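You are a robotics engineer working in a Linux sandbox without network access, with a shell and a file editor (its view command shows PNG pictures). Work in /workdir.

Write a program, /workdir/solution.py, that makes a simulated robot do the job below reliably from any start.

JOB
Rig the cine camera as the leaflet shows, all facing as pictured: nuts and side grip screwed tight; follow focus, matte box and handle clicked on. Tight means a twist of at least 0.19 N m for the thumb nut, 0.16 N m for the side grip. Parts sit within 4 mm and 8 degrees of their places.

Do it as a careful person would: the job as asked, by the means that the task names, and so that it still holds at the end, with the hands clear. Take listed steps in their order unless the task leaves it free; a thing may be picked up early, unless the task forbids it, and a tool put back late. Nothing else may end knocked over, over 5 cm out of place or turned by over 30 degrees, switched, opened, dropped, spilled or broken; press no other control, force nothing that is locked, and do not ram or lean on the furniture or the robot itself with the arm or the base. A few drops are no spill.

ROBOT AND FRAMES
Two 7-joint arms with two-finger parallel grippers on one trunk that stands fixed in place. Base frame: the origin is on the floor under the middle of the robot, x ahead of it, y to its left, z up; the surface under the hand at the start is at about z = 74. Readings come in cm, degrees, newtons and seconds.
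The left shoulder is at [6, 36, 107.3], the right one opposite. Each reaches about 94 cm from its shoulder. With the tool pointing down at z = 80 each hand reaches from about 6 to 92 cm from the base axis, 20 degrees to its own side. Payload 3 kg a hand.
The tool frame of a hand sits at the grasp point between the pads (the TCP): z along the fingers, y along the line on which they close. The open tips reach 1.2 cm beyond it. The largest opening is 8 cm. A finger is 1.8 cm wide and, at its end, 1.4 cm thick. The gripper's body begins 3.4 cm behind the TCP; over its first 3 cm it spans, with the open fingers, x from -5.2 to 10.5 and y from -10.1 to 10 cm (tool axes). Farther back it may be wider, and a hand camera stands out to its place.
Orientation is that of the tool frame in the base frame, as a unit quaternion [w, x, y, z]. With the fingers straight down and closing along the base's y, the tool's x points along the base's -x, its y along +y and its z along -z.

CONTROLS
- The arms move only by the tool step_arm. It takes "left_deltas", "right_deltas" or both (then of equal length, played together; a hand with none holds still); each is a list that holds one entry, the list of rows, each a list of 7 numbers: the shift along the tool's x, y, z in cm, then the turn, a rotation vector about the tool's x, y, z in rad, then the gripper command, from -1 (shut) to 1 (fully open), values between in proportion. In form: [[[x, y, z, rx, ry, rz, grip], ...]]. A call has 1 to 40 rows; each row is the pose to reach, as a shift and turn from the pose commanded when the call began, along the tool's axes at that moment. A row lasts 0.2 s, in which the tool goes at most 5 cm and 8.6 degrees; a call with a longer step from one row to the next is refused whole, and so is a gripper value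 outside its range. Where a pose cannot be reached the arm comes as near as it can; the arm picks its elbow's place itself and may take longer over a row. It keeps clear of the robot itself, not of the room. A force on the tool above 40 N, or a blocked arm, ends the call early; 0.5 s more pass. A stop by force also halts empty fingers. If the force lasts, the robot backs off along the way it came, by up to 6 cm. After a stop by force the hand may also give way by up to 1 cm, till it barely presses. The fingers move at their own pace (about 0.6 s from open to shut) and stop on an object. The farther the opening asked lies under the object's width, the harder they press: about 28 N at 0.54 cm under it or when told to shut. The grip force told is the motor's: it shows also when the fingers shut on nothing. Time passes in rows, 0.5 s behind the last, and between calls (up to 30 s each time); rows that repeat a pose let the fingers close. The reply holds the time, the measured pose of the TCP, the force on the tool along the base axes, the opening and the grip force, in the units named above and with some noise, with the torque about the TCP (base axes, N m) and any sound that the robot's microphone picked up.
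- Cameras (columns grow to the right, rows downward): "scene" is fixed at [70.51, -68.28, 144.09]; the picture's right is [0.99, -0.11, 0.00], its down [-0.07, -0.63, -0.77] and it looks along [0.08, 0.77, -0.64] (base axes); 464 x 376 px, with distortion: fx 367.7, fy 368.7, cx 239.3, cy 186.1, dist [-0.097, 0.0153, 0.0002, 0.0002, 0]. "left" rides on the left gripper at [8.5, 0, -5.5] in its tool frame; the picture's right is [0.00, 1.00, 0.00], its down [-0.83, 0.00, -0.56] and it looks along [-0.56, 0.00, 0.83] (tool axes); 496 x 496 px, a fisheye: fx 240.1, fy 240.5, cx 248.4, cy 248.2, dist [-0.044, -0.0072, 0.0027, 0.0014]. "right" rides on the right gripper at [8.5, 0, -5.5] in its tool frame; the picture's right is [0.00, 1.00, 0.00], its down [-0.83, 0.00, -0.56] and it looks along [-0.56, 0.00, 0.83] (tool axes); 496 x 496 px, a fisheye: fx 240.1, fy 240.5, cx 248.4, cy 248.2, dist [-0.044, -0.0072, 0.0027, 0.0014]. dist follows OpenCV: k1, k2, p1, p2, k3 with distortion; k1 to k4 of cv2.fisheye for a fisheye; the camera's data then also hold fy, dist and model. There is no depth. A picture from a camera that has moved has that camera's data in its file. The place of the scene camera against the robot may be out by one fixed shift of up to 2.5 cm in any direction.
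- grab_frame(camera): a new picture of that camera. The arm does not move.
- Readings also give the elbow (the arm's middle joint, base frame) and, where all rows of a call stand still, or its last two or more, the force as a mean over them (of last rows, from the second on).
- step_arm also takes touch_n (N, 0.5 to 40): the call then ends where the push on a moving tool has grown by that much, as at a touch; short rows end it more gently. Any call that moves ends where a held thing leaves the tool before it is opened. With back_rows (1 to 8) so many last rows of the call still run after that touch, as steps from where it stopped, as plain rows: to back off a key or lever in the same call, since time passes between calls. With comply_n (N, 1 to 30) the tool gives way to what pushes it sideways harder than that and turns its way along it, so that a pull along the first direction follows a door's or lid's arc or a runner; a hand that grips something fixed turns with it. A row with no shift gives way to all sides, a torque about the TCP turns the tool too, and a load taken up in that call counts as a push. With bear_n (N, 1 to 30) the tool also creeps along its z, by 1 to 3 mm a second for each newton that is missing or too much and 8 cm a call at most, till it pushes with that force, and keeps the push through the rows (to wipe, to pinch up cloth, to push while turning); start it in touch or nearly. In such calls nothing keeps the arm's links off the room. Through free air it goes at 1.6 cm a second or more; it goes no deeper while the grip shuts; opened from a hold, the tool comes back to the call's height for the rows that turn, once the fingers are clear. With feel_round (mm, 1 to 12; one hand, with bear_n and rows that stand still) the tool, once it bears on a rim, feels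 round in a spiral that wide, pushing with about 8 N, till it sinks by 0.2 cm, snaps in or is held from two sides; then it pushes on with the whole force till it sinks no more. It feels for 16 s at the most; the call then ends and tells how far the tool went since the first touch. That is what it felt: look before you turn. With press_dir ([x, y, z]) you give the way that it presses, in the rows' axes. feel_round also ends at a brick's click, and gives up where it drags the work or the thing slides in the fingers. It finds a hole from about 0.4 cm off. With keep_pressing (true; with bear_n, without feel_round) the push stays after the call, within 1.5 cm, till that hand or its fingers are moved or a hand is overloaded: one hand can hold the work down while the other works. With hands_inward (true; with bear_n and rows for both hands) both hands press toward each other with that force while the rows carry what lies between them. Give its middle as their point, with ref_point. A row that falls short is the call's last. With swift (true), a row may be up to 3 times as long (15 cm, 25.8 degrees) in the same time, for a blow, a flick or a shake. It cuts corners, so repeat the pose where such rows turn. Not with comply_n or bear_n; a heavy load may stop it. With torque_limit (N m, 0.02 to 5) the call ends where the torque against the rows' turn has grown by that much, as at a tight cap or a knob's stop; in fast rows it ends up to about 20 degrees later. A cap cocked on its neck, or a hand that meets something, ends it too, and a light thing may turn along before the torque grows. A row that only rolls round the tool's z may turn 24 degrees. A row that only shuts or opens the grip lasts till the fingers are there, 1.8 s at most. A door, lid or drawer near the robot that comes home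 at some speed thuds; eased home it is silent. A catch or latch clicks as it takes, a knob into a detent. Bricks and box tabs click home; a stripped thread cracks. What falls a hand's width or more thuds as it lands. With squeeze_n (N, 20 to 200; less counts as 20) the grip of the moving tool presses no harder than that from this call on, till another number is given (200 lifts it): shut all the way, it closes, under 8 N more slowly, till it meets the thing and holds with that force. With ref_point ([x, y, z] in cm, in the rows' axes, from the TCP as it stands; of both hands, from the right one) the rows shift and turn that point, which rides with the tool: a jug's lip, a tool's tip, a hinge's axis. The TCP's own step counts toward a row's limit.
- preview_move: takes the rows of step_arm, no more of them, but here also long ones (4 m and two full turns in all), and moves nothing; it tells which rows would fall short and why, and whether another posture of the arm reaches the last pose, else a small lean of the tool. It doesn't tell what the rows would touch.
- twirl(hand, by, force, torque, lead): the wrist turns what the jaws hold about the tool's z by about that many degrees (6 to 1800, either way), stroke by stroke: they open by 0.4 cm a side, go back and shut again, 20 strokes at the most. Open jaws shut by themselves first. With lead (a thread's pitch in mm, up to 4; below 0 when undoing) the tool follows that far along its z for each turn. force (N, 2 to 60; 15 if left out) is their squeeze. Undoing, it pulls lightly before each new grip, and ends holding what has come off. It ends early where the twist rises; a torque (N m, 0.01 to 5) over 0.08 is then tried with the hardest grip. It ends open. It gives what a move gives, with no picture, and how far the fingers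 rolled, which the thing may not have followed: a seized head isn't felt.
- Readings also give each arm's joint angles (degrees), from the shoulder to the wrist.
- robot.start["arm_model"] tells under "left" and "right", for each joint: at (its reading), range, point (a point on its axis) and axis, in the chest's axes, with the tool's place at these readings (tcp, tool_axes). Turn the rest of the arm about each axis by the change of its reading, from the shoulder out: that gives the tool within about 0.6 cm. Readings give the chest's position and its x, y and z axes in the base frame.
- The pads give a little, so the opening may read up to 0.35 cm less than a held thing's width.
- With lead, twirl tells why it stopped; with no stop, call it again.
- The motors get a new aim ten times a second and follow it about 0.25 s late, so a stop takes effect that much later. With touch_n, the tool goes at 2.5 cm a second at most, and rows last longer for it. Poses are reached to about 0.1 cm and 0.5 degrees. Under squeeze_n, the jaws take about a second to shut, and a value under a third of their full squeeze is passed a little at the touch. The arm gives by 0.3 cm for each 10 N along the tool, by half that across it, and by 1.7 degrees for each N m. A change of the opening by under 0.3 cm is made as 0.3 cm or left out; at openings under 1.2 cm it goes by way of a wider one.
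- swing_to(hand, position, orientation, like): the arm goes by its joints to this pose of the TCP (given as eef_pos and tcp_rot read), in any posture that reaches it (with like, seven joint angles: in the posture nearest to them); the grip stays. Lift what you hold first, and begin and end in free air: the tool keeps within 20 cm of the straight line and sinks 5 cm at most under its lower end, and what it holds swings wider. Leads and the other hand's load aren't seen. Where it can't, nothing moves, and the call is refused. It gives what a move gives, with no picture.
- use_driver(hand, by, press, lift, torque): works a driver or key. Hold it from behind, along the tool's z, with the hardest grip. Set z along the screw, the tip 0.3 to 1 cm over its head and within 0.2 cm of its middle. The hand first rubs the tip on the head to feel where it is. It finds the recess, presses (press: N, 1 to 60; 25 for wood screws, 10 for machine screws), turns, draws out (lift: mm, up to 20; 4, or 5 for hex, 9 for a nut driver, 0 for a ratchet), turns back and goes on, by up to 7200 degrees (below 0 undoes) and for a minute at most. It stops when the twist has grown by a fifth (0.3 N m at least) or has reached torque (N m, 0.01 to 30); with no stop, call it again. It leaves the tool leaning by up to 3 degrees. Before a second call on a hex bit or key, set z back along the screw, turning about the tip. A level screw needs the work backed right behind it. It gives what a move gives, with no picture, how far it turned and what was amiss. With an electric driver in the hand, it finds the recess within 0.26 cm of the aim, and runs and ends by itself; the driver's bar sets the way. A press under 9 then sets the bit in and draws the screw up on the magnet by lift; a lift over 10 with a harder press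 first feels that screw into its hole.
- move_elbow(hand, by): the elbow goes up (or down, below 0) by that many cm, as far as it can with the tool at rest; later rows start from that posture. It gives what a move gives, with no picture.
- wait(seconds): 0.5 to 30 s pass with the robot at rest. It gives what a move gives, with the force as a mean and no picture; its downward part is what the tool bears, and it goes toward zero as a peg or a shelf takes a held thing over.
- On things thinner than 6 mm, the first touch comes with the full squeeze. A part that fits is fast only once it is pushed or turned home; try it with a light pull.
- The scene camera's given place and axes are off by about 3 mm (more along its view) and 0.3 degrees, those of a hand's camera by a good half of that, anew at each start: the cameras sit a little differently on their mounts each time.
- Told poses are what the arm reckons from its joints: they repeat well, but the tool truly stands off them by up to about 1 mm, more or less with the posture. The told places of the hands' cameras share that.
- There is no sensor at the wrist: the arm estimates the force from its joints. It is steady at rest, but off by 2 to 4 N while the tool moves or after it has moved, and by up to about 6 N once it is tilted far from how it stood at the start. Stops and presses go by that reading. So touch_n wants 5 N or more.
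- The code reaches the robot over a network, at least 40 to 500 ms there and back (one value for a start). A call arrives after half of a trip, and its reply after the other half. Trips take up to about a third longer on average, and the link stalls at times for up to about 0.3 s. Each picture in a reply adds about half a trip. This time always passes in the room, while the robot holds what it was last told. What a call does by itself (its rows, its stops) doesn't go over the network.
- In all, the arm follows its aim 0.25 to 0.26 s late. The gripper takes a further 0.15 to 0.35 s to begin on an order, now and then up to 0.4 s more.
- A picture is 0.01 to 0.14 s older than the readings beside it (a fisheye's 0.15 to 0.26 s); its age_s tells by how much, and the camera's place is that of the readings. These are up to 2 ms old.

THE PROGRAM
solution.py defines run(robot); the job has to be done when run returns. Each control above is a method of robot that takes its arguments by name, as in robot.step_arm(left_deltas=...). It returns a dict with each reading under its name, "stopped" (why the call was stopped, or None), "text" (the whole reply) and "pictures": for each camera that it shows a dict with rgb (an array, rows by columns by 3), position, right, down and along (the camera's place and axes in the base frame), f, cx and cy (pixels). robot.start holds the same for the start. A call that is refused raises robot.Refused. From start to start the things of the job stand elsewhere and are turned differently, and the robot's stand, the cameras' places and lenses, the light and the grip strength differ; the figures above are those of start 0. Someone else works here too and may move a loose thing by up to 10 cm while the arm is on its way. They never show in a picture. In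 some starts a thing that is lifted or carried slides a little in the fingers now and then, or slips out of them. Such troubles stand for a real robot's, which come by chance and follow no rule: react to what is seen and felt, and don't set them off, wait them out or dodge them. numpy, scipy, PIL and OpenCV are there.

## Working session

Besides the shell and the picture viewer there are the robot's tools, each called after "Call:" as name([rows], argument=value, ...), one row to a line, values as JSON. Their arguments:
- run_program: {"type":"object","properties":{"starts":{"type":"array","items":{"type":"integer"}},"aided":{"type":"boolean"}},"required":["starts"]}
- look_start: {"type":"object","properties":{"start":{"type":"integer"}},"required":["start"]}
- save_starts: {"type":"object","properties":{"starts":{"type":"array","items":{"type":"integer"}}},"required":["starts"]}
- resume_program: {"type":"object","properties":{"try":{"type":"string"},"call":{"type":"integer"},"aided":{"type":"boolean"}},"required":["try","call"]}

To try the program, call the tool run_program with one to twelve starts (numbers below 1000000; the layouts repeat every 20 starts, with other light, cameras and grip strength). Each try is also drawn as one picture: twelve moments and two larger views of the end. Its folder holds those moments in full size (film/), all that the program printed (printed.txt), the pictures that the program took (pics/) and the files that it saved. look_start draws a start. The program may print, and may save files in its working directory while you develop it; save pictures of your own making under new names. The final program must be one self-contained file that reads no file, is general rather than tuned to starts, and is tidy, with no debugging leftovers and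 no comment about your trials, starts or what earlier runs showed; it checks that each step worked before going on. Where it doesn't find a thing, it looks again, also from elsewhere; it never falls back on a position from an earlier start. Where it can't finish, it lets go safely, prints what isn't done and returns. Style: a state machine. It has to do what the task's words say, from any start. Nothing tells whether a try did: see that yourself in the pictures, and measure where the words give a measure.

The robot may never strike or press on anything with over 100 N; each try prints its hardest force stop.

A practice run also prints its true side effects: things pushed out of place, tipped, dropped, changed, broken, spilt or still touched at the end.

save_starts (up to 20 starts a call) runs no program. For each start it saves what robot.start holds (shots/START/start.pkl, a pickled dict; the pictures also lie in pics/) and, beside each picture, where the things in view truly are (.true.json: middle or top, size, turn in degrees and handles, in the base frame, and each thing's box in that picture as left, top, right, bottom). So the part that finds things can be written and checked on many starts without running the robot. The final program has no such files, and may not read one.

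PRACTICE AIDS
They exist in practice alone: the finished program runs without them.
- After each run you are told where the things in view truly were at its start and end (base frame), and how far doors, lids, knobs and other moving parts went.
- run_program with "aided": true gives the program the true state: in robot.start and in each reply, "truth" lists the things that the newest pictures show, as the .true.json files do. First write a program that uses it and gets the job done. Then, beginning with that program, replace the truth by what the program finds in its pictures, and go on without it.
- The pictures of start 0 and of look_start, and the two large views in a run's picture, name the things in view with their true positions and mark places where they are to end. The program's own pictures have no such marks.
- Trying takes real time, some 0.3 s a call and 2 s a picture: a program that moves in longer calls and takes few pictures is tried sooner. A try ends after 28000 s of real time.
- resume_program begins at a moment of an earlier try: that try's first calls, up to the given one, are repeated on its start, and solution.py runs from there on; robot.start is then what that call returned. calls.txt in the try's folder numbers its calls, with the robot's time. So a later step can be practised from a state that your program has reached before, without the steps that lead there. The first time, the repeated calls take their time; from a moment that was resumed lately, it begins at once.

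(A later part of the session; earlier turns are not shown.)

```bash
cd /workdir && cat src/00_head.py src/10_shape.py src/20_models.py
```

```text
"""Rig the cine camera as the leaflet shows.

Every part is a small 3-D model.  The models are fitted to the edges in the hand
cameras' pictures, on the table and in the fingers, and a state machine takes
the parts through the leaflet's steps.  Lengths are cm; a pose is a 4x4 matrix.
"""
import copy
import itertools
import re

import cv2
import numpy as np
from scipy.ndimage import distance_transform_edt
from scipy.spatial import ConvexHull
from scipy.spatial.transform import Rotation


# ---------------------------------------------------------------- geometry

def unit(v):
    v = np.asarray(v, float)
    return v / (np.linalg.norm(v, axis=-1, keepdims=True) + 1e-12)


def turn(axis, degrees):
    return Rotation.from_euler(axis, degrees, degrees=True).as_matrix()


def pose(at=(0, 0, 0), rot=None):
    m = np.eye(4)
    m[:3, 3] = at
    if rot is not None:
        m[:3, :3] = rot
    return m


def inverse(m):
    return pose(-m[:3, :3].T @ m[:3, 3], m[:3, :3].T)


def apply(m, points):
    return np.asarray(points, float) @ m[:3, :3].T + m[:3, 3]


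def shifted(m, by):
    return pose(m[:3, 3] + by, m[:3, :3])


def nudged(m, twist):
    """The pose shifted by twist[:3] and turned about its origin by twist[3:]."""
    return pose(m[:3, 3] + twist[:3], Rotation.from_rotvec(twist[3:]).as_matrix() @ m[:3, :3])


def twist_between(a, b):
    """The twist that nudges pose a into pose b."""
    return np.r_[b[:3, 3] - a[:3, 3], Rotation.from_matrix(b[:3, :3] @ a[:3, :3].T).as_rotvec()]


def gap_between(a, b):
    """Distance (cm) and angle (degrees) between two poses."""
    twist = twist_between(a, b)
    return np.linalg.norm(twist[:3]), np.degrees(np.linalg.norm(twist[3:]))


def heading(m):
    return np.degrees(np.arctan2(m[1, 0], m[0, 0]))


def tilt(m):
    return np.degrees(np.arccos(np.clip(m[2, 2], -1, 1)))


def lean(tool):
    """Degrees between a hand's fingers and straight down."""
    return 180 - tilt(tool)


def backed(tool, by):
    return tool @ pose((0, 0, -by))


def wrap(degrees):
    return (degrees + 180) % 360 - 180


TABLE = 74.0
UP = np.array([0.0, 0.0, 1.0])
DOWN = np.diag([-1.0, 1.0, -1.0])


# ---------------------------------------------------------------- shapes

class Solid:
    """A convex body, lofted through rings of corners."""

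    def __init__(self, rings, paint):
        rings = np.asarray(rings, float)
        levels, sides = rings.shape[:2]
        self.rings, self.paint = rings, paint
        self.corners = rings.reshape(-1, 3)
        self.centre = (self.corners.min(0) + self.corners.max(0)) / 2
        self.radius = np.linalg.norm(self.corners - self.centre, axis=1).max()
        ahead = np.roll(rings, -1, axis=1)
        walls = np.cross(ahead[1:] - rings[:-1], rings[1:] - ahead[:-1]).reshape(-1, 3)
        caps = np.cross(rings, ahead).sum(1)[[0, -1]]
        normals = unit(np.vstack([walls, caps]))
        anchors = np.vstack([rings[:-1].reshape(-1, 3), rings[0, 0], rings[-1, 0]])
        outward = np.sign(((anchors - self.corners.mean(0)) * normals).sum(1))
        self.normals = normals * outward[:, None]
        self.offsets = (self.normals * anchors).sum(1)
        edges = []
        for level, side in itertools.product(range(levels), range(sides)):
            here = level * sides + side
            below = here - sides if level else len(walls)
            above = here if level < levels - 1 else len(walls) + 1
            edges.append((here, level * sides + (side + 1) % sides, below, above))
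            if level < levels - 1:
                edges.append((here, here + sides, here, level * sides + (side - 1) % sides))
        self.edges = np.array(edges)

    def moved(self, by):
        return Solid(apply(by, self.rings), self.paint)

    def hit(self, origin, rays):
        """Distance along each ray to the body (inf for a miss), and the face met."""
        slope = rays @ self.normals.T
        slope[np.abs(slope) < 1e-9] = 1e-9
        reach = (self.offsets - self.normals @ origin) / slope
        entry = np.where(slope < 0, reach, -np.inf)
        face = entry.argmax(1)
        near = entry[np.arange(len(rays)), face]
        far = np.where(slope > 0, reach, np.inf).min(1)
        return np.where((near < far) & (near > 0), near, np.inf), face


class Shape:
    """A union of solids, with points spread along its edges."""

    def __init__(self, solids, spacing=0.25):
        self.solids = solids
        self.corners = np.vstack([s.corners for s in solids])
        self.low, self.high = self.corners.min(0), self.corners.max(0)
        self.centre = (self.low + self.high) / 2
        self.radius = np.linalg.norm(self.corners - self.centre, axis=1).max()
        ends, faces, owner, first = [], [], [], 0
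        for k, solid in enumerate(solids):
            ends.append(solid.edges[:, :2] + first)
            faces.append(solid.normals[solid.edges[:, 2:]])
            owner += [k] * len(solid.edges)
            first += len(solid.corners)
        ends = np.vstack(ends)
        span = self.corners[ends[:, 1]] - self.corners[ends[:, 0]]
        counts = np.maximum(1, np.round(np.linalg.norm(span, axis=1) / spacing)).astype(int)
        edge = np.repeat(np.arange(len(ends)), counts)
        self.ends = ends[edge]
        self.share = np.concatenate([(np.arange(n) + 0.5) / n for n in counts])[:, None]
        self.points = self.corners[self.ends[:, 0]] + self.share * span[edge]
        self.tangents = unit(span[edge])
        self.faces = np.vstack(faces)[edge]
        self.sharp = (self.faces[:, 0] * self.faces[:, 1]).sum(1) < 0.8
        self.owner = np.array(owner)[edge]
        wire = np.vstack([self.corners, self.points])
        self.wire = wire[np.unique(np.round(wire / 0.4), axis=0, return_index=True)[1]]
        self.normals = np.vstack([s.normals for s in solids])
        self.offsets = np.concatenate([s.offsets for s in solids])
        self.firsts = np.cumsum([0] + [len(s.offsets) for s in solids[:-1]])

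    def about(self, point):
        """The same shape with its origin at the point."""
        return Shape([solid.moved(pose(-point)) for solid in self.solids], 0.15)

    def distance(self, points, most):
        """How near the points come to the shape (below 0: inside), up to `most`."""
        points = points[((points > self.low - most) & (points < self.high + most)).all(1)]
        if not len(points):
            return most
        return min(most, np.maximum.reduceat(points @ self.normals.T - self.offsets, self.firsts, axis=1).min())


def box(x0, x1, y0, y1, z0, z1, paint):
    return Solid([[(x0, y0, z), (x1, y0, z), (x1, y1, z), (x0, y1, z)] for z in (z0, z1)], paint)


def lathe(axis, u, v, profile, paint, sides=20):
    """A body of revolution; u and v place its axis, profile lists (height, radius)."""
    angle = (np.arange(sides) + 0.5) * 2 * np.pi / sides
    grow = 2 / (1 + np.cos(np.pi / sides))
    order = {"x": [2, 0, 1], "y": [0, 2, 1], "z": [0, 1, 2]}[axis]
    rings = [np.c_[u + grow * r * np.cos(angle), v + grow * r * np.sin(angle), np.full(sides, h)]
             for h, r in profile]
    return Solid(np.array(rings)[..., order], paint)


def rod(axis, u, v, h0, h1, radius, paint, sides=20):
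    return lathe(axis, u, v, [(h0, radius), (h1, radius)], paint, sides)


def prism(axis, outline, h0, h1, paint):
    order = {"x": [2, 0, 1], "y": [0, 2, 1], "z": [0, 1, 2]}[axis]
    return Solid(np.array([[(*p, h) for p in outline] for h in (h0, h1)])[..., order], paint)


def cast(bodies, origin, rays):
    """Trace rays through (shape, pose) pairs: depth, body, solid, normal and paint met."""
    depth = np.full(len(rays), np.inf)
    body, part, paint = (np.full(len(rays), -1) for _ in range(3))
    normal = np.zeros_like(rays)

    def passing(centre, radius, start, directions):
        to = centre - start
        return directions @ to > np.sqrt(to @ to - radius ** 2) if to @ to > radius ** 2 \
            else np.ones(len(directions), bool)

    for b, (shape, place) in enumerate(bodies):
        near = np.flatnonzero(passing(apply(place, shape.centre), shape.radius, origin, rays))
        if not len(near):
            continue
        start, local = apply(inverse(place), origin), rays[near] @ place[:3, :3]
        for k, solid in enumerate(shape.solids):
            some = np.flatnonzero(passing(solid.centre, solid.radius, start, local))
            if not len(some):
                continue
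            reach, face = solid.hit(start, local[some])
            closer = reach < depth[near[some]]
            at = near[some[closer]]
            depth[at], body[at], part[at], paint[at] = reach[closer], b, k, solid.paint
            normal[at] = solid.normals[face[closer]] @ place[:3, :3].T
    return depth, body, part, normal, paint


def clearance(movers, others, most=2.0):
    """The least gap between two lists of (shape, pose), up to `most`."""
    if not others:
        return most
    centres = np.array([apply(place, shape.centre) for shape, place in others])
    radii = np.array([shape.radius for shape, _ in others])
    for shape, place in movers:
        gaps = np.linalg.norm(centres - apply(place, shape.centre), axis=1) - radii - shape.radius
        for k in np.flatnonzero(gaps < max(most, 0)):
            other, where = others[k]
            relative = inverse(where) @ place
            reach = max(most, 0.01)
            most = min(most, other.distance(apply(relative, shape.wire), reach),
                       shape.distance(apply(inverse(relative), other.wire), reach))
    return most


def lowest(bodies):
    return min(apply(place, shape.corners)[:, 2].min() for shape, place in bodies)


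# ---------------------------------------------------------------- the parts
# All parts share the rig's axes: the lens looks along -x, the side grip is at -y.

BLACK, SLATE, GREY, WHITE, STEEL, RED, BLUE, ORANGE, TEAL, WOOD, HOLE, GLASS, SCREEN, FINGER, GROUND = range(15)
BOTH = (-1, 1)
SKIN = 1 / 100


def rod_base():
    solids = [box(-10.5, 13.38, -4.97, 4.97, 0.25, 0.98, SLATE),
              box(9.37, 12.5, -9.08, -4.97, 0.25, 0.98, SLATE),
              rod("z", 10.96, -7.5, 0.98, 2.2, 0.3, STEEL, 12),
              box(-2.1, 7.01, -5.38, 5.38, 0.98, 3.97, BLACK),
              box(8.25, 12.98, -3.96, 3.96, 0.98, 3.97, BLACK)]
    for s in BOTH:
        solids += [rod("x", s * 3.0, 2.58, -13.02, -2.1, 0.73, STEEL, 16),
                   rod("x", s * 3.0, 2.58, 7.01, 13.4, 0.73, STEEL, 16),
                   box(-10, 13, s * 3.5, s * 4.5, 0, 0.25, BLACK),
                   rod("z", 4.83, s * 4.2, 3.97, 13.05, 0.29, STEEL, 12),
                   box(-1.63, 6.53, s * 2.85, s * 3.2, 3.97, 4.4, BLACK),
                   box(8.63, 12.6, s * 2.8, s * 3.14, 3.97, 5.37, BLUE)]
        solids += [rod("x", s * 3.0, 2.58, x - 0.15, x + 0.15, 1.0, RED, 16) for x in (-10.99, -8.55, -5.97, -3.52)]
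    solids += [box(-1.95, -1.63, -3.2, 3.2, 3.97, 4.4, BLACK), box(6.53, 6.85, -3.2, 3.2, 3.97, 4.4, BLACK),
               box(8.27, 8.63, -3.14, 3.14, 3.97, 5.37, BLUE), box(12.6, 12.96, -3.14, 3.14, 3.97, 5.37, BLUE)]
    return solids


def follow_focus():
    return [box(-0.88, 0.88, -4.62, 4.58, 1.55, 2.35, BLACK),
            box(-0.88, 0.88, 3.8, 4.58, 0, 1.55, BLACK),
            box(-0.88, 0.88, -2.2, 2.2, 0, 1.55, BLACK),
            box(-0.88, 0.88, -4.62, -3.8, 0, 1.55, BLACK),
            box(-1.35, 1.35, -5.97, -4.62, 0, 4.52, BLACK),
            rod("y", 0, 2.61, -6.41, -5.97, 2.09, WHITE),
            rod("y", 0, 2.61, -7.7, -6.41, 1.57, BLACK),
            rod("y", 0, 2.61, -7.75, -7.7, 0.8, RED),
            rod("x", -3.55, 4.2, -0.41, 0.41, 1.05, BLUE),
            box(-0.46, 0.46, -4.62, -3.6, 2.35, 4.37, BLACK)]


def cine_camera():
    return [box(-4.0, 4.0, -2.73, 2.73, 0, 6.98, WHITE),
            rod("x", 0, 3.73, -8.35, -4.0, 2.39, BLACK), rod("x", 0, 3.73, -8.73, -8.35, 2.4, RED),
            rod("x", 0, 3.73, -9.35, -8.73, 2.39, BLACK), rod("y", -2.0, 2.45, -2.81, -2.73, 0.44, RED, 12)]


def matte_box():
    solids = [box(-0.91, 2.65, -4.39, 4.39, 2.3, 2.63, BLACK),
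              prism("z", [(-0.91, -4.39), (-2.5, -5.47), (-2.5, 5.47), (-0.91, 4.39)], 2.3, 2.63, BLACK),
              box(-2.5, -0.91, -5.18, 5.18, 10.36, 10.6, BLACK),
              box(-2.33, -1.89, -4.45, 4.45, 10.6, 10.64, WHITE),
              box(0.01, 1.75, -2.2, 2.2, 0, 2.3, BLACK)]
    for s in BOTH:
        solids += [box(-0.91, 2.65, s * 3.84, s * 4.39, 2.63, 10.6, BLACK),
                   prism("z", [(-0.91, s * 4.39), (-2.5, s * 5.47), (-2.52, s * 5.3), (-0.91, s * 4.03)],
                         2.63, 10.36, BLACK),
                   box(0.01, 1.75, s * 3.83, s * 4.59, 0, 2.3, BLACK)]
        solids += [box(x0, x1, s * 3.26, s * 3.84, 2.63, 10.6, BLACK)
                   for x0, x1 in ((-0.91, -0.32), (0.29, 1.47), (2.09, 2.65))]
    return solids


def filter_frame(paint):
    return [box(-0.3, 0.3, -3.79, 3.79, 0, 0.95, paint), box(-0.3, 0.3, -3.79, 3.79, 7.02, 7.97, paint),
            box(-0.3, 0.3, -3.79, -2.97, 0.95, 7.02, paint), box(-0.3, 0.3, 2.97, 3.79, 0.95, 7.02, paint),
            box(-0.3, 0.3, -1.27, 1.27, 7.97, 10.39, paint), box(-1 / 10, 1 / 10, -2.97, 2.97, 0.95, 7.02, GLASS)]


def battery():
    return [box(-1.88, 1.88, -2.68, 2.68, 0, 5.05, BLACK), box(-1.88, 1.88, -2.68, 2.68, 5.05, 7.15, BLUE)]


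def top_plate():
    solids = [box(-3.49, 3.49, -5.29, 5.29, 0, 0.77, SLATE),
              box(1.6, 2.6, -0.5, 0.5, 0.77, 1.7, STEEL), box(-2.7, -1.71, 3.5, 4.5, 0.77, 1.7, STEEL)]
    return solids + [rod("z", 2.1, s * 4.2, 0.77, 0.77 + SKIN, 0.36, HOLE, 12) for s in BOTH]


def cage_post():
    return [rod("z", 0, 0, 0, 7.19, 0.78, RED), rod("z", 0, 0, 7.19, 7.19 + SKIN, 0.38, HOLE, 12)]


def thumb_nut():
    return [rod("z", 0, 0, 0, 0.41, 0.7, STEEL), rod("z", 0, 0, 0.41, 1.45, 1.25, WHITE),
            rod("z", 0, 0, 1.45, 1.45 + SKIN, 0.33, HOLE, 12)]


def side_grip():
    return [rod("z", 0, 0, 0, 1.47, 1.28, STEEL),
            lathe("z", 0, 0, [(1.47, 1.29), (2.9, 1.52), (7.0, 1.53), (8.55, 1.33), (8.8, 1.07)], WOOD)]


def microphone():
    return [box(-1.09, 1.09, -1.09, 1.09, 0, 1.99, BLACK), rod("x", 0, 2.8, -0.88, 2.9, 0.95, GREY),
            lathe("x", 0, 2.8, [(-3.65, 0.85), (-3.33, 1.14), (-0.88, 1.14)], BLACK)]


def top_handle():
    return [box(-1.09, 1.09, -1.09, 1.09, 0, 3.28, BLACK), box(-1.66, 1.52, -1.03, 1.03, 3.28, 4.98, BLACK),
            box(-6.87, -1.66, -1.08, 1.08, 3.28, 4.98, WOOD), box(-7.39, -6.87, -1.03, 1.03, 3.28, 4.98, BLACK),
            box(-0.5, 0.5, -0.5, 0.5, 4.98, 5.92, STEEL)]


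def field_monitor():
    return [box(-1.1, 1.1, -1.1, 1.1, 0, 1.66, BLACK), box(-0.78, 0.78, -4.36, 4.36, 1.66, 7.15, BLACK),
            box(0.78, 0.78 + SKIN, -3.88, 3.88, 3.19, 6.66, SCREEN)]


def finger(side):
    """One finger, with its gripping face at y = 0."""
    def bent(outline, half, paint):
        return prism("x", [(side * y, z) for y, z in outline], -half, half, paint)

    return [bent([(0.03, 1.19), (0.89, 1.19), (0.89, -0.49), (0.03, -0.49)], 0.93, BLACK),
            bent([(0.89, 1.19), (1.39, 1.19), (1.39, -0.49), (0.89, -0.49)], 0.95, FINGER),
            bent([(0.89, -0.49), (1.39, -0.49), (2.64, -2.55), (1.86, -2.55)], 1.02, FINGER),
            bent([(1.0, -2.55), (2.64, -2.55), (2.64, -3.4), (1.0, -3.4)], 1.02, FINGER)]


def palm():
    """The gripper's body, wrist and camera in the tool frame."""
    def ring(half_x, half_y, z):
        return [(-half_x, -half_y, z), (half_x, -half_y, z), (half_x, half_y, z), (-half_x, half_y, z)]

    return [Solid([ring(1.8, 9.9, -3.4), ring(2.1, 10.2, -4.5), ring(3.0, 10.2, -11.2)], FINGER),
            box(-5.3, -3.0, -1.8, 1.8, -8.4, -4.4, FINGER),
            prism("y", [(8.9, -5.0), (10.7, -6.5), (9.4, -8.6), (3.0, -10.4), (3.0, -9.0)], -1.4, 1.4, FINGER),
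            rod("z", 0, 0, -30, -11.2, 4.7, FINGER, 8),
            prism("z", [(4, 0), (8.5, 4.5), (4.5, 9.3), (0, 4)], -16, -11.3, FINGER)]


TRAY_FLOOR = Shape([box(-14.0, 14.0, -12.0, 12.0, 0, 0.4, GREY)], 2.0)
TRAY_RIM = Shape([solid for s in BOTH for solid in (box(s * 13.65, s * 14.0, -12.0, 12.0, 0, 1.1, STEEL),
                                                    box(-13.65, 13.65, s * 11.65, s * 12.0, 0, 1.1, STEEL))], 0.4)
PALM = Shape(palm(), 0.4)
FINGERS = [Shape(finger(side), 0.15) for side in BOTH]


def gripper(tool, opening):
    """The hand as (shape, pose) pairs."""
    return [(PALM, tool)] + [(shape, tool @ pose((0, side * opening / 2, 0))) for side, shape in zip(BOTH, FINGERS)]
```

```bash
cd /workdir && cat src/25_kinds.py src/30_view.py src/35_fit.py
```

```text
class Pinch:
    """Where the fingers close on a part: along `axis`, on `width` cm round `centre`.

    An inside pinch enters a hollow with the fingers closer together and then spreads them.
    One that doesn't `mount` only serves to move the part about on the table.
    """

    def __init__(self, axis, centre, width, inside=False, mounts=True, price=0):
        self.axis, self.centre, self.width = np.eye(3)["xyz".index(axis)], np.array(centre, float), width
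        self.inside, self.mounts, self.price = inside, mounts, price
        self.openings = [width - 0.9] if inside else [min(8.0, width + more) for more in (2.0, 1.2, 0.55)]

    def tools(self):
        """The hand's poses all round the closing line, in the part's frame."""
        ahead = np.array([1.0, 0, 0]) if self.axis[2] else -UP
        for side, angle in itertools.product(BOTH, range(-180, 180, 15)):
            z = Rotation.from_rotvec(self.axis * np.radians(angle)).apply(ahead)
            yield pose(self.centre, np.c_[np.cross(side * self.axis, z), side * self.axis, z])


class Kind:
    """A sort of part.  `fold` counts the turns about its z that leave it the same (0: any).

    `perch` is the height of the rails on which it may lie; `upright` tells if it stands by itself.
    """

    def __init__(self, solids, pinches, fold=1, perch=0.0, upright=True):
        self.shape, self.pinches = Shape(solids), pinches
        self.fold, self.perch, self.upright = fold, perch, upright
        self.mass = np.average([solid.corners.mean(0) for solid in solids], 0,
                               [ConvexHull(solid.corners).volume for solid in solids])
        self.rests = [self.tidied(rest) for rest in self.find_rests()]
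        self.grips = [(pinch, twin @ tool) for pinch in pinches for tool in pinch.tools()
                      for twin in self.twins()[:1 if fold else 6]]
        self.patterns = {}

    def find_rests(self):
        """The poses in which the part lies steadily on a level top, the upright one first."""
        corners, mass = self.shape.corners, self.mass
        hull = ConvexHull(corners)
        depths = -hull.equations @ np.r_[mass, 1]
        downs = [-UP]
        for k in np.argsort(depths):
            down = hull.equations[k, :3]
            steady = depths[k] <= depths[hull.equations[:, :3] @ down > 0.97].min() + 1e-6
            inside = (hull.equations @ np.r_[mass + (depths[k] - 1e-3) * down, 1] < 0).all()
            if steady and inside and not any(self.alike(down, other) for other in downs):
                downs.append(down)
        rots = [Rotation.align_vectors([-UP], [down])[0].as_matrix() for down in downs]
        spans = [corners @ rot.T for rot in rots]
        return [pose(-np.r_[(s.min(0) + s.max(0))[:2] / 2, s[:, 2].min()], rot) for rot, s in zip(rots, spans)]

    def alike(self, one, other):
        """Whether two directions in the part's frame are about the same to it."""
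        if not self.fold:
            return abs(np.arccos(np.clip(one[2], -1, 1)) - np.arccos(np.clip(other[2], -1, 1))) < 0.4
        return any(one @ turn("z", 360 * k / self.fold) @ other > 0.92 for k in range(self.fold))

    def twins(self):
        """The turns that leave the part the same."""
        return [pose(rot=turn("z", angle)) for angle in range(0, 360, 360 // (self.fold or 12))]

    def stands(self, rest):
        """Whether the part can be set down in that rest without toppling."""
        place = self.rests[rest]
        corners = apply(place, self.shape.corners) - apply(place, self.mass)
        rocked = [turn("z", bearing) @ turn("x", 8) @ UP for bearing in range(0, 360, 30)]
        return self.upright if rest == 0 else (corners @ np.transpose(rocked)).min(0).max() < corners[:, 2].min()

    def tidied(self, place):
        """The pose with a round part's y laid level, and a part that nearly stands stood straight."""
        if tilt(place) < 3 and not self.perch:
            rot = turn("z", heading(place) if self.fold else 0)
            return pose(apply(place, self.shape.centre) - rot @ self.shape.centre, rot)
        return place if self.fold else place @ pose(rot=turn("z", np.degrees(np.arctan2(place[2, 1], place[2, 0]))))


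def aside(axis, centre, width):
    return Pinch(axis, centre, width, mounts=False)


BASE = Kind(rod_base(), [Pinch("x", (2.45, 0, 5.25), 5.25, inside=True), aside("y", (10.6, 0, 5.4), 6.28)]
            + [aside("y", (-9.77, side * 3, 2.7), 1.46) for side in BOTH])
del BASE.rests[1:]
FOCUS = Kind(follow_focus(), [Pinch("x", (0, 0, 2.0), 1.76), aside("y", (0, -5.13, 3.9), 5.2), aside("y", (0, -5.13, 3.4), 5.2),
                              aside("z", (0, 0, 1.2), 2.35), aside("z", (0, -5.6, 2.35), 4.7), aside("z", (0, -7.45, 2.6), 3.14)])
GRIP = Kind(side_grip(), [Pinch("y", (0, 0, 8.9), 2.9), aside("y", (0, 0, 6.5), 3.05)], fold=0)
POST = Kind(cage_post(), [Pinch("y", (0, 0, 6.3), 1.56)], fold=0)
CAMERA = Kind(cine_camera(), [Pinch("y", (-1.5, 0, 5.8), 5.5), Pinch("y", (-1.5, 0, 6.7), 5.5, price=8), aside("y", (-3, 0, 3.5), 5.5), aside("y", (2.8, 0, 3.5), 5.5),
                              aside("y", (-1.5, 0, 1.2), 5.5), aside("z", (-3, 1.5, 3.5), 6.98), aside("z", (-3, -1.5, 3.5), 6.98)])
MATTE = Kind(matte_box(), [Pinch("y", (0.88, 0, 10.3), 3.9, inside=True), Pinch("y", (1.1, 0, 10.6), 3.9, inside=True, price=8)])
TEAL_FILTER, ORANGE_FILTER = (Kind(filter_frame(paint), [Pinch("y", (0, 0, 9.6), 2.55)], fold=2, upright=False)
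                              for paint in (TEAL, ORANGE))
PLATE = Kind(top_plate(), [Pinch("x", (0, 0, 1.25), 6.98), Pinch("x", (2.1, 0, 2.08), 1.0, price=8)] + [aside("x", (0, side * 4, 0.4), 6.98) for side in BOTH], perch=0.9)
NUT = Kind(thumb_nut(), [Pinch("y", (0, 0, 1.85), 2.5), aside("y", (0, 0, 0.9), 2.5)], fold=0)
MIC = Kind(microphone(), [Pinch("y", (0.15, 0, 2.8), 2.18), aside("x", (-0.37, 0, 2.8), 6.55), aside("z", (0.15, 0, 1.9), 3.75)])
BATTERY = Kind(battery(), [Pinch("y", (0, 0, 6.0), 5.36), Pinch("x", (0, 0, 6.0), 3.76),
                           aside("y", (0, 0, 1.2), 5.36), aside("x", (0, 0, 1.2), 3.76)], fold=2)
HANDLE = Kind(top_handle(), [Pinch("y", (0, 0, 4.0), 2.1), aside("x", (0, 0, 1.9), 2.18), aside("z", (-3, 0, 4.13), 1.7)],
              upright=False)
MONITOR = Kind(field_monitor(), [Pinch("x", (0, 0, 6.0), 1.56), aside("y", (0, 0, 0.9), 2.2), aside("z", (0, 3, 4.4), 5.49),
                                 aside("z", (0, -3, 4.4), 5.49)])
# ---------------------------------------------------------------- pictures

# Each paint against the bare table, in log units: lightness of top and side faces,
# the spread of lightness, red minus green, blue minus green.
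TONES = np.array([[-0.95, -1.25, 0.30, -0.03, 0.07], [-0.58, -0.76, 0.22, -0.04, 0.07],
                  [-0.22, -0.35, 0.18, -0.05, 0.09], [0.15, -0.20, 0.22, -0.05, 0.06],
                  [-0.02, -0.30, 0.35, -0.03, 0.06], [-0.72, -1.15, 0.35, 1.00, -0.07],
                  [-0.45, -0.75, 0.30, -0.36, 0.55], [-0.45, -0.85, 0.30, 0.55, -0.57],
                  [-0.37, -0.85, 0.30, -0.85, 0.02], [-0.60, -0.84, 0.20, 0.24, -0.15],
                  [-0.90, -0.90, 0.80, 0.00, 0.05], [-0.85, -0.85, 0.50, 0.00, 0.00],
                  [-0.70, -0.70, 0.60, 0.00, 0.00], [0.10, 0.10, 0.25, -0.06, 0.10]])


def mismatch(tones, paint, upward=0.5):
    """How unlike a paint the given tones are, in standard deviations squared."""
    top, side, spread, red, blue = np.moveaxis(TONES[np.minimum(paint, FINGER)], -1, 0)
    hue = np.stack([red, blue], -1)
    vivid = np.linalg.norm(hue, axis=-1)
    off = tones[..., 1:] - hue
    paler = (off * unit(hue)).sum(-1)
    error = ((tones[..., 0] - side - upward * (top - side)) / spread) ** 2 \
        + (paler / (0.03 + 0.25 * vivid)) ** 2 + ((off ** 2).sum(-1) - paler ** 2) / (0.05 + 0.08 * vivid) ** 2
    return np.where(np.isin(paint, (HOLE, GLASS, SCREEN, GROUND)), 1.0, error)


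class View:
    """One picture with its camera.  `place` has the columns right, down, along."""

    def __init__(self, picture):
        self.place = pose(picture["position"], Rotation.from_matrix(
            np.array([picture["right"], picture["down"], picture["along"]], float).T).as_matrix())
        self.focal = np.array([picture["f"], picture.get("fy", picture["f"])])
        self.middle = np.array([picture["cx"], picture["cy"]]) - 0.5
        self.dist = np.asarray(picture["dist"], float)
        self.rgb = np.asarray(picture["rgb"], np.float32)
        self.white = np.full(3, 170, np.float32)
        self.bodies = []

    def moved(self, by):
        """The same picture, with its camera and all that it hides carried by a pose."""
        view = copy.copy(self)
        view.place = by @ self.place
        view.bodies = [(shape, by @ place) for shape, place in self.bodies]
        return view

    def bend(self, angle):
        a2, k = angle * angle, self.dist
        return 1 + a2 * (k[0] + a2 * (k[1] + a2 * (k[2] + a2 * k[3])))

    def project(self, points):
        c = (points - self.place[:3, 3]) @ self.place[:3, :3]
        off = np.hypot(c[..., 0], c[..., 1]) + 1e-9
        angle = np.arctan2(off, c[..., 2])
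        return c[..., :2] * (angle * self.bend(np.minimum(angle, 1.3)) / off)[..., None] * self.focal + self.middle

    def rays(self, pixels):
        flat = (pixels - self.middle) / self.focal
        off = np.hypot(flat[..., 0], flat[..., 1]) + 1e-9
        angle = off
        for _ in range(6):
            angle = off / self.bend(np.minimum(angle, 1.3))
        c = np.concatenate([flat * (np.sin(angle) / off)[..., None], np.cos(angle)[..., None]], -1)
        return c @ self.place[:3, :3].T

    def shows(self, pixels, margin=0):
        return np.linalg.norm(pixels - self.middle, axis=-1) < 238 - margin

    def sees(self, point):
        """Whether the point lies in the picture, and not behind a hand."""
        eye = self.place[:3, 3]
        return self.shows(self.project(point), 12) and cast(self.bodies, eye, unit([point - eye]))[1][0] < 0

    def balance(self, others):
        """Take the commonest light colour in the picture, the table's, as its white."""
        pixels = np.indices((80, 66)).reshape(2, -1).T * 6.0 + 10
        pixels = pixels[self.shows(pixels, 20)]
        rays = self.rays(pixels)
        free = cast(self.bodies + others, self.place[:3, 3], rays)[1] < 0
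        pixels = pixels[free & (rays[:, 2] < -0.35)]
        if len(pixels) > 50:
            logs = np.log(self.sample(cv2.blur(self.rgb, (3, 3)), pixels[None])[0] + 8)
            mode = np.median(logs[logs.mean(1) >= np.percentile(logs.mean(1), 65)], 0)
            for _ in range(8):
                light = (logs - mode).mean(1, keepdims=True)
                near = np.exp(-0.5 * ((light[:, 0] / 0.12) ** 2 + (((logs - mode - light) / 0.02) ** 2).sum(1)))
                mode = np.average(logs, 0, near + 1e-12)
            self.white = np.float32(np.exp(mode) - 8)

    def sample(self, image, pixels):
        grid = pixels.reshape(-1, pixels.shape[-2], 2).astype(np.float32)
        out = cv2.remap(image, grid[..., 0], grid[..., 1], cv2.INTER_LINEAR, borderMode=cv2.BORDER_REPLICATE)
        return out.reshape(pixels.shape[:-1] + image.shape[2:])

    def tones(self, rgb):
        logs = np.log(rgb / self.white + 0.08)
        return np.stack([logs.mean(-1), logs[..., 0] - logs[..., 1], logs[..., 2] - logs[..., 1]], -1)


class Outline:
    """The edge points of a body that a view shows, and the paint on either side of each."""

    def __init__(self, view, shape, place, others, most=400):
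        eye = view.place[:3, 3]
        sight = shape.points - apply(inverse(place), eye)
        facing = np.einsum("nkj,nj->nk", shape.faces, sight) < 0
        rim = facing[:, 0] != facing[:, 1]
        across = np.linalg.norm(np.cross(unit(sight), shape.tangents), axis=1)
        index = np.flatnonzero((rim | (shape.sharp & facing[:, 0])) & (across > 0.2))
        index = index[view.shows(view.project(apply(place, shape.points[index])), 4)]
        if len(index) > 3 * most:
            index = index[np.linspace(0, len(index) - 1, 3 * most).astype(int)]
        points = apply(place, shape.points[index])
        pixels = view.project(points)
        along = unit(view.project(points + 0.01 * shape.tangents[index] @ place[:3, :3].T) - pixels)
        normals = along[:, ::-1] * [1, -1]
        rays = view.rays(np.concatenate([pixels, pixels - 1.3 * normals, pixels + 1.3 * normals]))
        depth, body, part, normal, paint = (
            a.reshape(3, len(index), *a.shape[1:]) for a in cast([(shape, place)] + others, eye, rays))
        own = (body == 0) & (part == shape.owner[index])
        distance = np.linalg.norm(points - eye, axis=1)
        depth = np.minimum(depth, 1e3)
        bent = (normal[1] * normal[2]).sum(1) < 0.8
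        stepped = (np.abs(depth[1] - depth[2]) > 0.6) & ((body[1] != body[2]) | (part[1] != part[2]))
        keep = (depth[0] > distance - 0.06) & (own[1] | own[2]) & ((paint[1] != paint[2]) | bent | stepped) \
            & ~((body[1:] > 0) & (depth[1:] < distance - 0.3)).any(0)
        keep = np.flatnonzero(keep)
        if len(keep) > most:
            keep = keep[np.linspace(0, len(keep) - 1, most).astype(int)]
        self.index, self.points = index[keep], shape.points[index[keep]]
        self.pixels, self.normals = pixels[keep], normals[keep]
        self.paints = np.where(paint[1:, keep] < 0, GROUND, paint[1:, keep]).T


# ---------------------------------------------------------------- fitting a model to pictures

SURE, LIKELY, FAINT = 0.5, 0.3, 0.22


class Edges:
    """How much each outline point looks like its edge, at offsets along its normal in the picture."""
    STEP = 0.5

    def __init__(self, shape, place, views, others, reach):
        self.offsets = np.arange(-reach, reach + 0.01, self.STEP)
        wider = np.arange(-reach - 2.5, reach + 2.51, self.STEP)
        rows = [np.zeros((0, len(self.offsets)))] * 2 + [np.zeros((0, 6)), np.zeros(0, bool), np.zeros(0, int)]
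        for view in views:
            outline = Outline(view, shape, place, others + view.bodies)
            if len(outline.index) < 5:
                continue
            along = outline.normals[:, None, ::-1] * [-1, 1]
            pixels = outline.pixels[:, None] + wider[:, None] * outline.normals[:, None]
            profile = sum(view.sample(view.rgb, pixels + k * along) for k in (-1.5, -0.5, 0.5, 1.5)) / 4
            root = np.sqrt(profile / view.white + 0.03)
            rise = root[:, 7:-3] + root[:, 6:-4] - root[:, 4:-6] - root[:, 3:-7]
            tones = view.tones(profile)
            unlike = mismatch(tones[:, :-8, :], outline.paints[:, :1])[:, 1:-1] \
                + mismatch(tones[:, 8:], outline.paints[:, 1:])[:, 1:-1]
            points = apply(place, outline.points)
            slope = np.stack([((view.project(points + 1e-3 * axis) - outline.pixels) * outline.normals).sum(1)
                              for axis in np.eye(3)], 1) * 1e3
            found = [np.linalg.norm(rise, axis=2), 1 / (1 + (unlike / 14) ** 2),
                     np.c_[slope, np.cross(points - place[:3, 3], slope)],
                     outline.paints[:, 0] != outline.paints[:, 1], shape.owner[outline.index]]
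            rows = [np.concatenate(pair) for pair in zip(rows, found)]
        self.strength, self.likeness, self.jacobian, self.contrast, self.owner = rows
        s = self.strength
        crest = np.zeros_like(s, bool)
        crest[:, 1:-1] = (s[:, 1:-1] >= s[:, :-2]) & (s[:, 1:-1] > s[:, 2:])
        self.peaks = crest * np.clip((s - 0.03) / 0.13, 0, 1) * (0.2 + 0.8 * self.likeness)
        before, after = np.roll(s, 1, 1), np.roll(s, -1, 1)
        self.exact = self.offsets + self.STEP * np.clip(
            0.5 * (before - after) / np.minimum(before - 2 * s + after, -1e-9), -1, 1)

    def __len__(self):
        return len(self.strength)

    def telling(self):
        """How much each point says: most on small solids, where paints meet and in rare directions."""
        shifts = unit(self.jacobian[:, :3])
        rarity = (shifts @ np.linalg.inv(shifts.T @ shifts + 0.02 * len(self) * np.eye(3)) * shifts).sum(1)
        return (0.3 + self.contrast) * rarity / np.sqrt(np.bincount(self.owner)[self.owner] + 20)

    def comb(self, spread, tries=1200):
        """The twist that brings most points onto edges, by a shrinking random search."""
        random = np.random.default_rng(0)
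        some = np.linspace(0, len(self) - 1, min(len(self), 400)).astype(int)
        peaks, best = self.peaks[some], np.zeros((1, 6))
        for share in (1.0, 0.45, 0.2, 0.08):
            blur = (0.6 + share * self.offsets[-1] / 8) / self.STEP
            gain = peaks.copy()
            for k in range(1, int(2.5 * blur) + 1):
                fade = np.exp(-0.5 * (k / blur) ** 2)
                gain[:, k:] = np.maximum(gain[:, k:], fade * peaks[:, :-k])
                gain[:, :-k] = np.maximum(gain[:, :-k], fade * peaks[:, k:])
            gain[:, [0, -1]] = 0
            twists = best[np.arange(tries) % len(best)] + share * random.normal(size=(tries, 6)) * spread
            twists[:len(best)] = best
            at = np.round((self.jacobian[some] @ twists.T - self.offsets[0]) / self.STEP).astype(int)
            score = np.take_along_axis(gain, np.clip(at, 0, len(self.offsets) - 1), 1).mean(0)
            best = twists[np.argsort(0.002 * ((twists / spread) ** 2).sum(1) - score)[:16]]
        return best[0]

    def nearest(self, twist, blur):
        """For each point the offset of the edge that it would follow, and how far that is trusted."""
        miss = self.exact - (self.jacobian @ twist)[:, None]
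        weight = self.peaks / (1 + (miss / blur) ** 2) ** 2
        rows, pick = np.arange(len(self)), weight.argmax(1)
        return self.exact[rows, pick], weight[rows, pick]


class Fit:
    """A shape's pose, fitted to the edges in some views.

    `spread` holds the standard deviations of the first guess along and about the axes of the
    views' frame (cm, degrees).  `score` is the share of the outline that lies on fitting edges.
    """

    def __init__(self, shape, guess, views, spread, others=()):
        spread = np.r_[spread[:3], np.radians(spread[3:])]
        self.shape, self.place, self.error = shape, guess, spread
        self.score, self.merit, self.count = 0.0, 0.0, 0
        nearest = min(np.linalg.norm(view.place[:3, 3] - apply(guess, shape.centre)) for view in views)
        doubt = 240 / nearest * (spread[:3].max() + 0.5 * shape.radius * spread[3:].max())
        for share in (1.0, 0.4, 0, 0) if doubt > 3 else (1.0, 0):
            edges = Edges(shape, self.place, views, list(others), min(36, round(3 + 2 * share * doubt)))
            if len(edges) < 15:
                return
            twist = edges.comb(share * spread) if share else np.zeros(6)
            sofar = twist_between(guess, self.place)
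            for blur in (1.5, 1.2, 1.0, 0.8):
                offset, weight = edges.nearest(twist, blur)
                trust = edges.jacobian.T * weight * 0.5
                information = trust @ edges.jacobian + np.diag(spread ** -2)
                twist = np.linalg.solve(information, trust @ offset - sofar / spread ** 2)
            self.place = nudged(self.place, twist)
        weight = edges.nearest(twist, 1.5)[1]
        self.count = len(edges)
        self.score = np.average(weight, weights=edges.telling())
        self.error = np.sqrt(np.diag(np.linalg.inv(information)))



    def judge(self, views, others):
        """Set `merit`: the score, lessened where the faces have other colours or the place is taken."""
        self.agreement = agreement(self.shape, self.place, views, others)
        overlap = -clearance([(self.shape, self.place)], list(others), 0)
        self.merit = self.score * self.agreement * (1 if overlap < 0.3 else 0.5)
        return self


def agreement(shape, place, views, others):
    """How well the pictures show the body's paints where its faces would be, from 0 to 1."""
    likeness, area = np.zeros(WOOD + 1), np.zeros(WOOD + 1)
    for view in views:
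        corners = view.project(apply(place, shape.corners))
        low, high = np.maximum(corners.min(0), 0), np.minimum(corners.max(0), 496)
        pixels = Grid(low, high, max(1.0, np.sqrt(abs(np.prod(high - low)) / 1500))).cells.reshape(-1, 2)
        pixels = pixels[view.shows(pixels, 2)]
        _, body, _, normal, paint = cast([(shape, place)] + list(others) + view.bodies,
                                         view.place[:3, 3], view.rays(pixels))
        own = (body == 0) & (paint <= WOOD)
        if own.any():
            tones = view.tones(view.sample(view.rgb, pixels[own][None])[0])
            np.add.at(likeness, paint[own], 1 / (1 + (mismatch(tones, paint[own], normal[own, 2].clip(0, 1)) / 7) ** 2))
            np.add.at(area, paint[own], 1)
    seen = area >= 4
    return np.exp(np.average(np.log(likeness[seen] / area[seen] + 0.03), weights=area[seen] ** 0.3)) if seen.any() else 0.0
```

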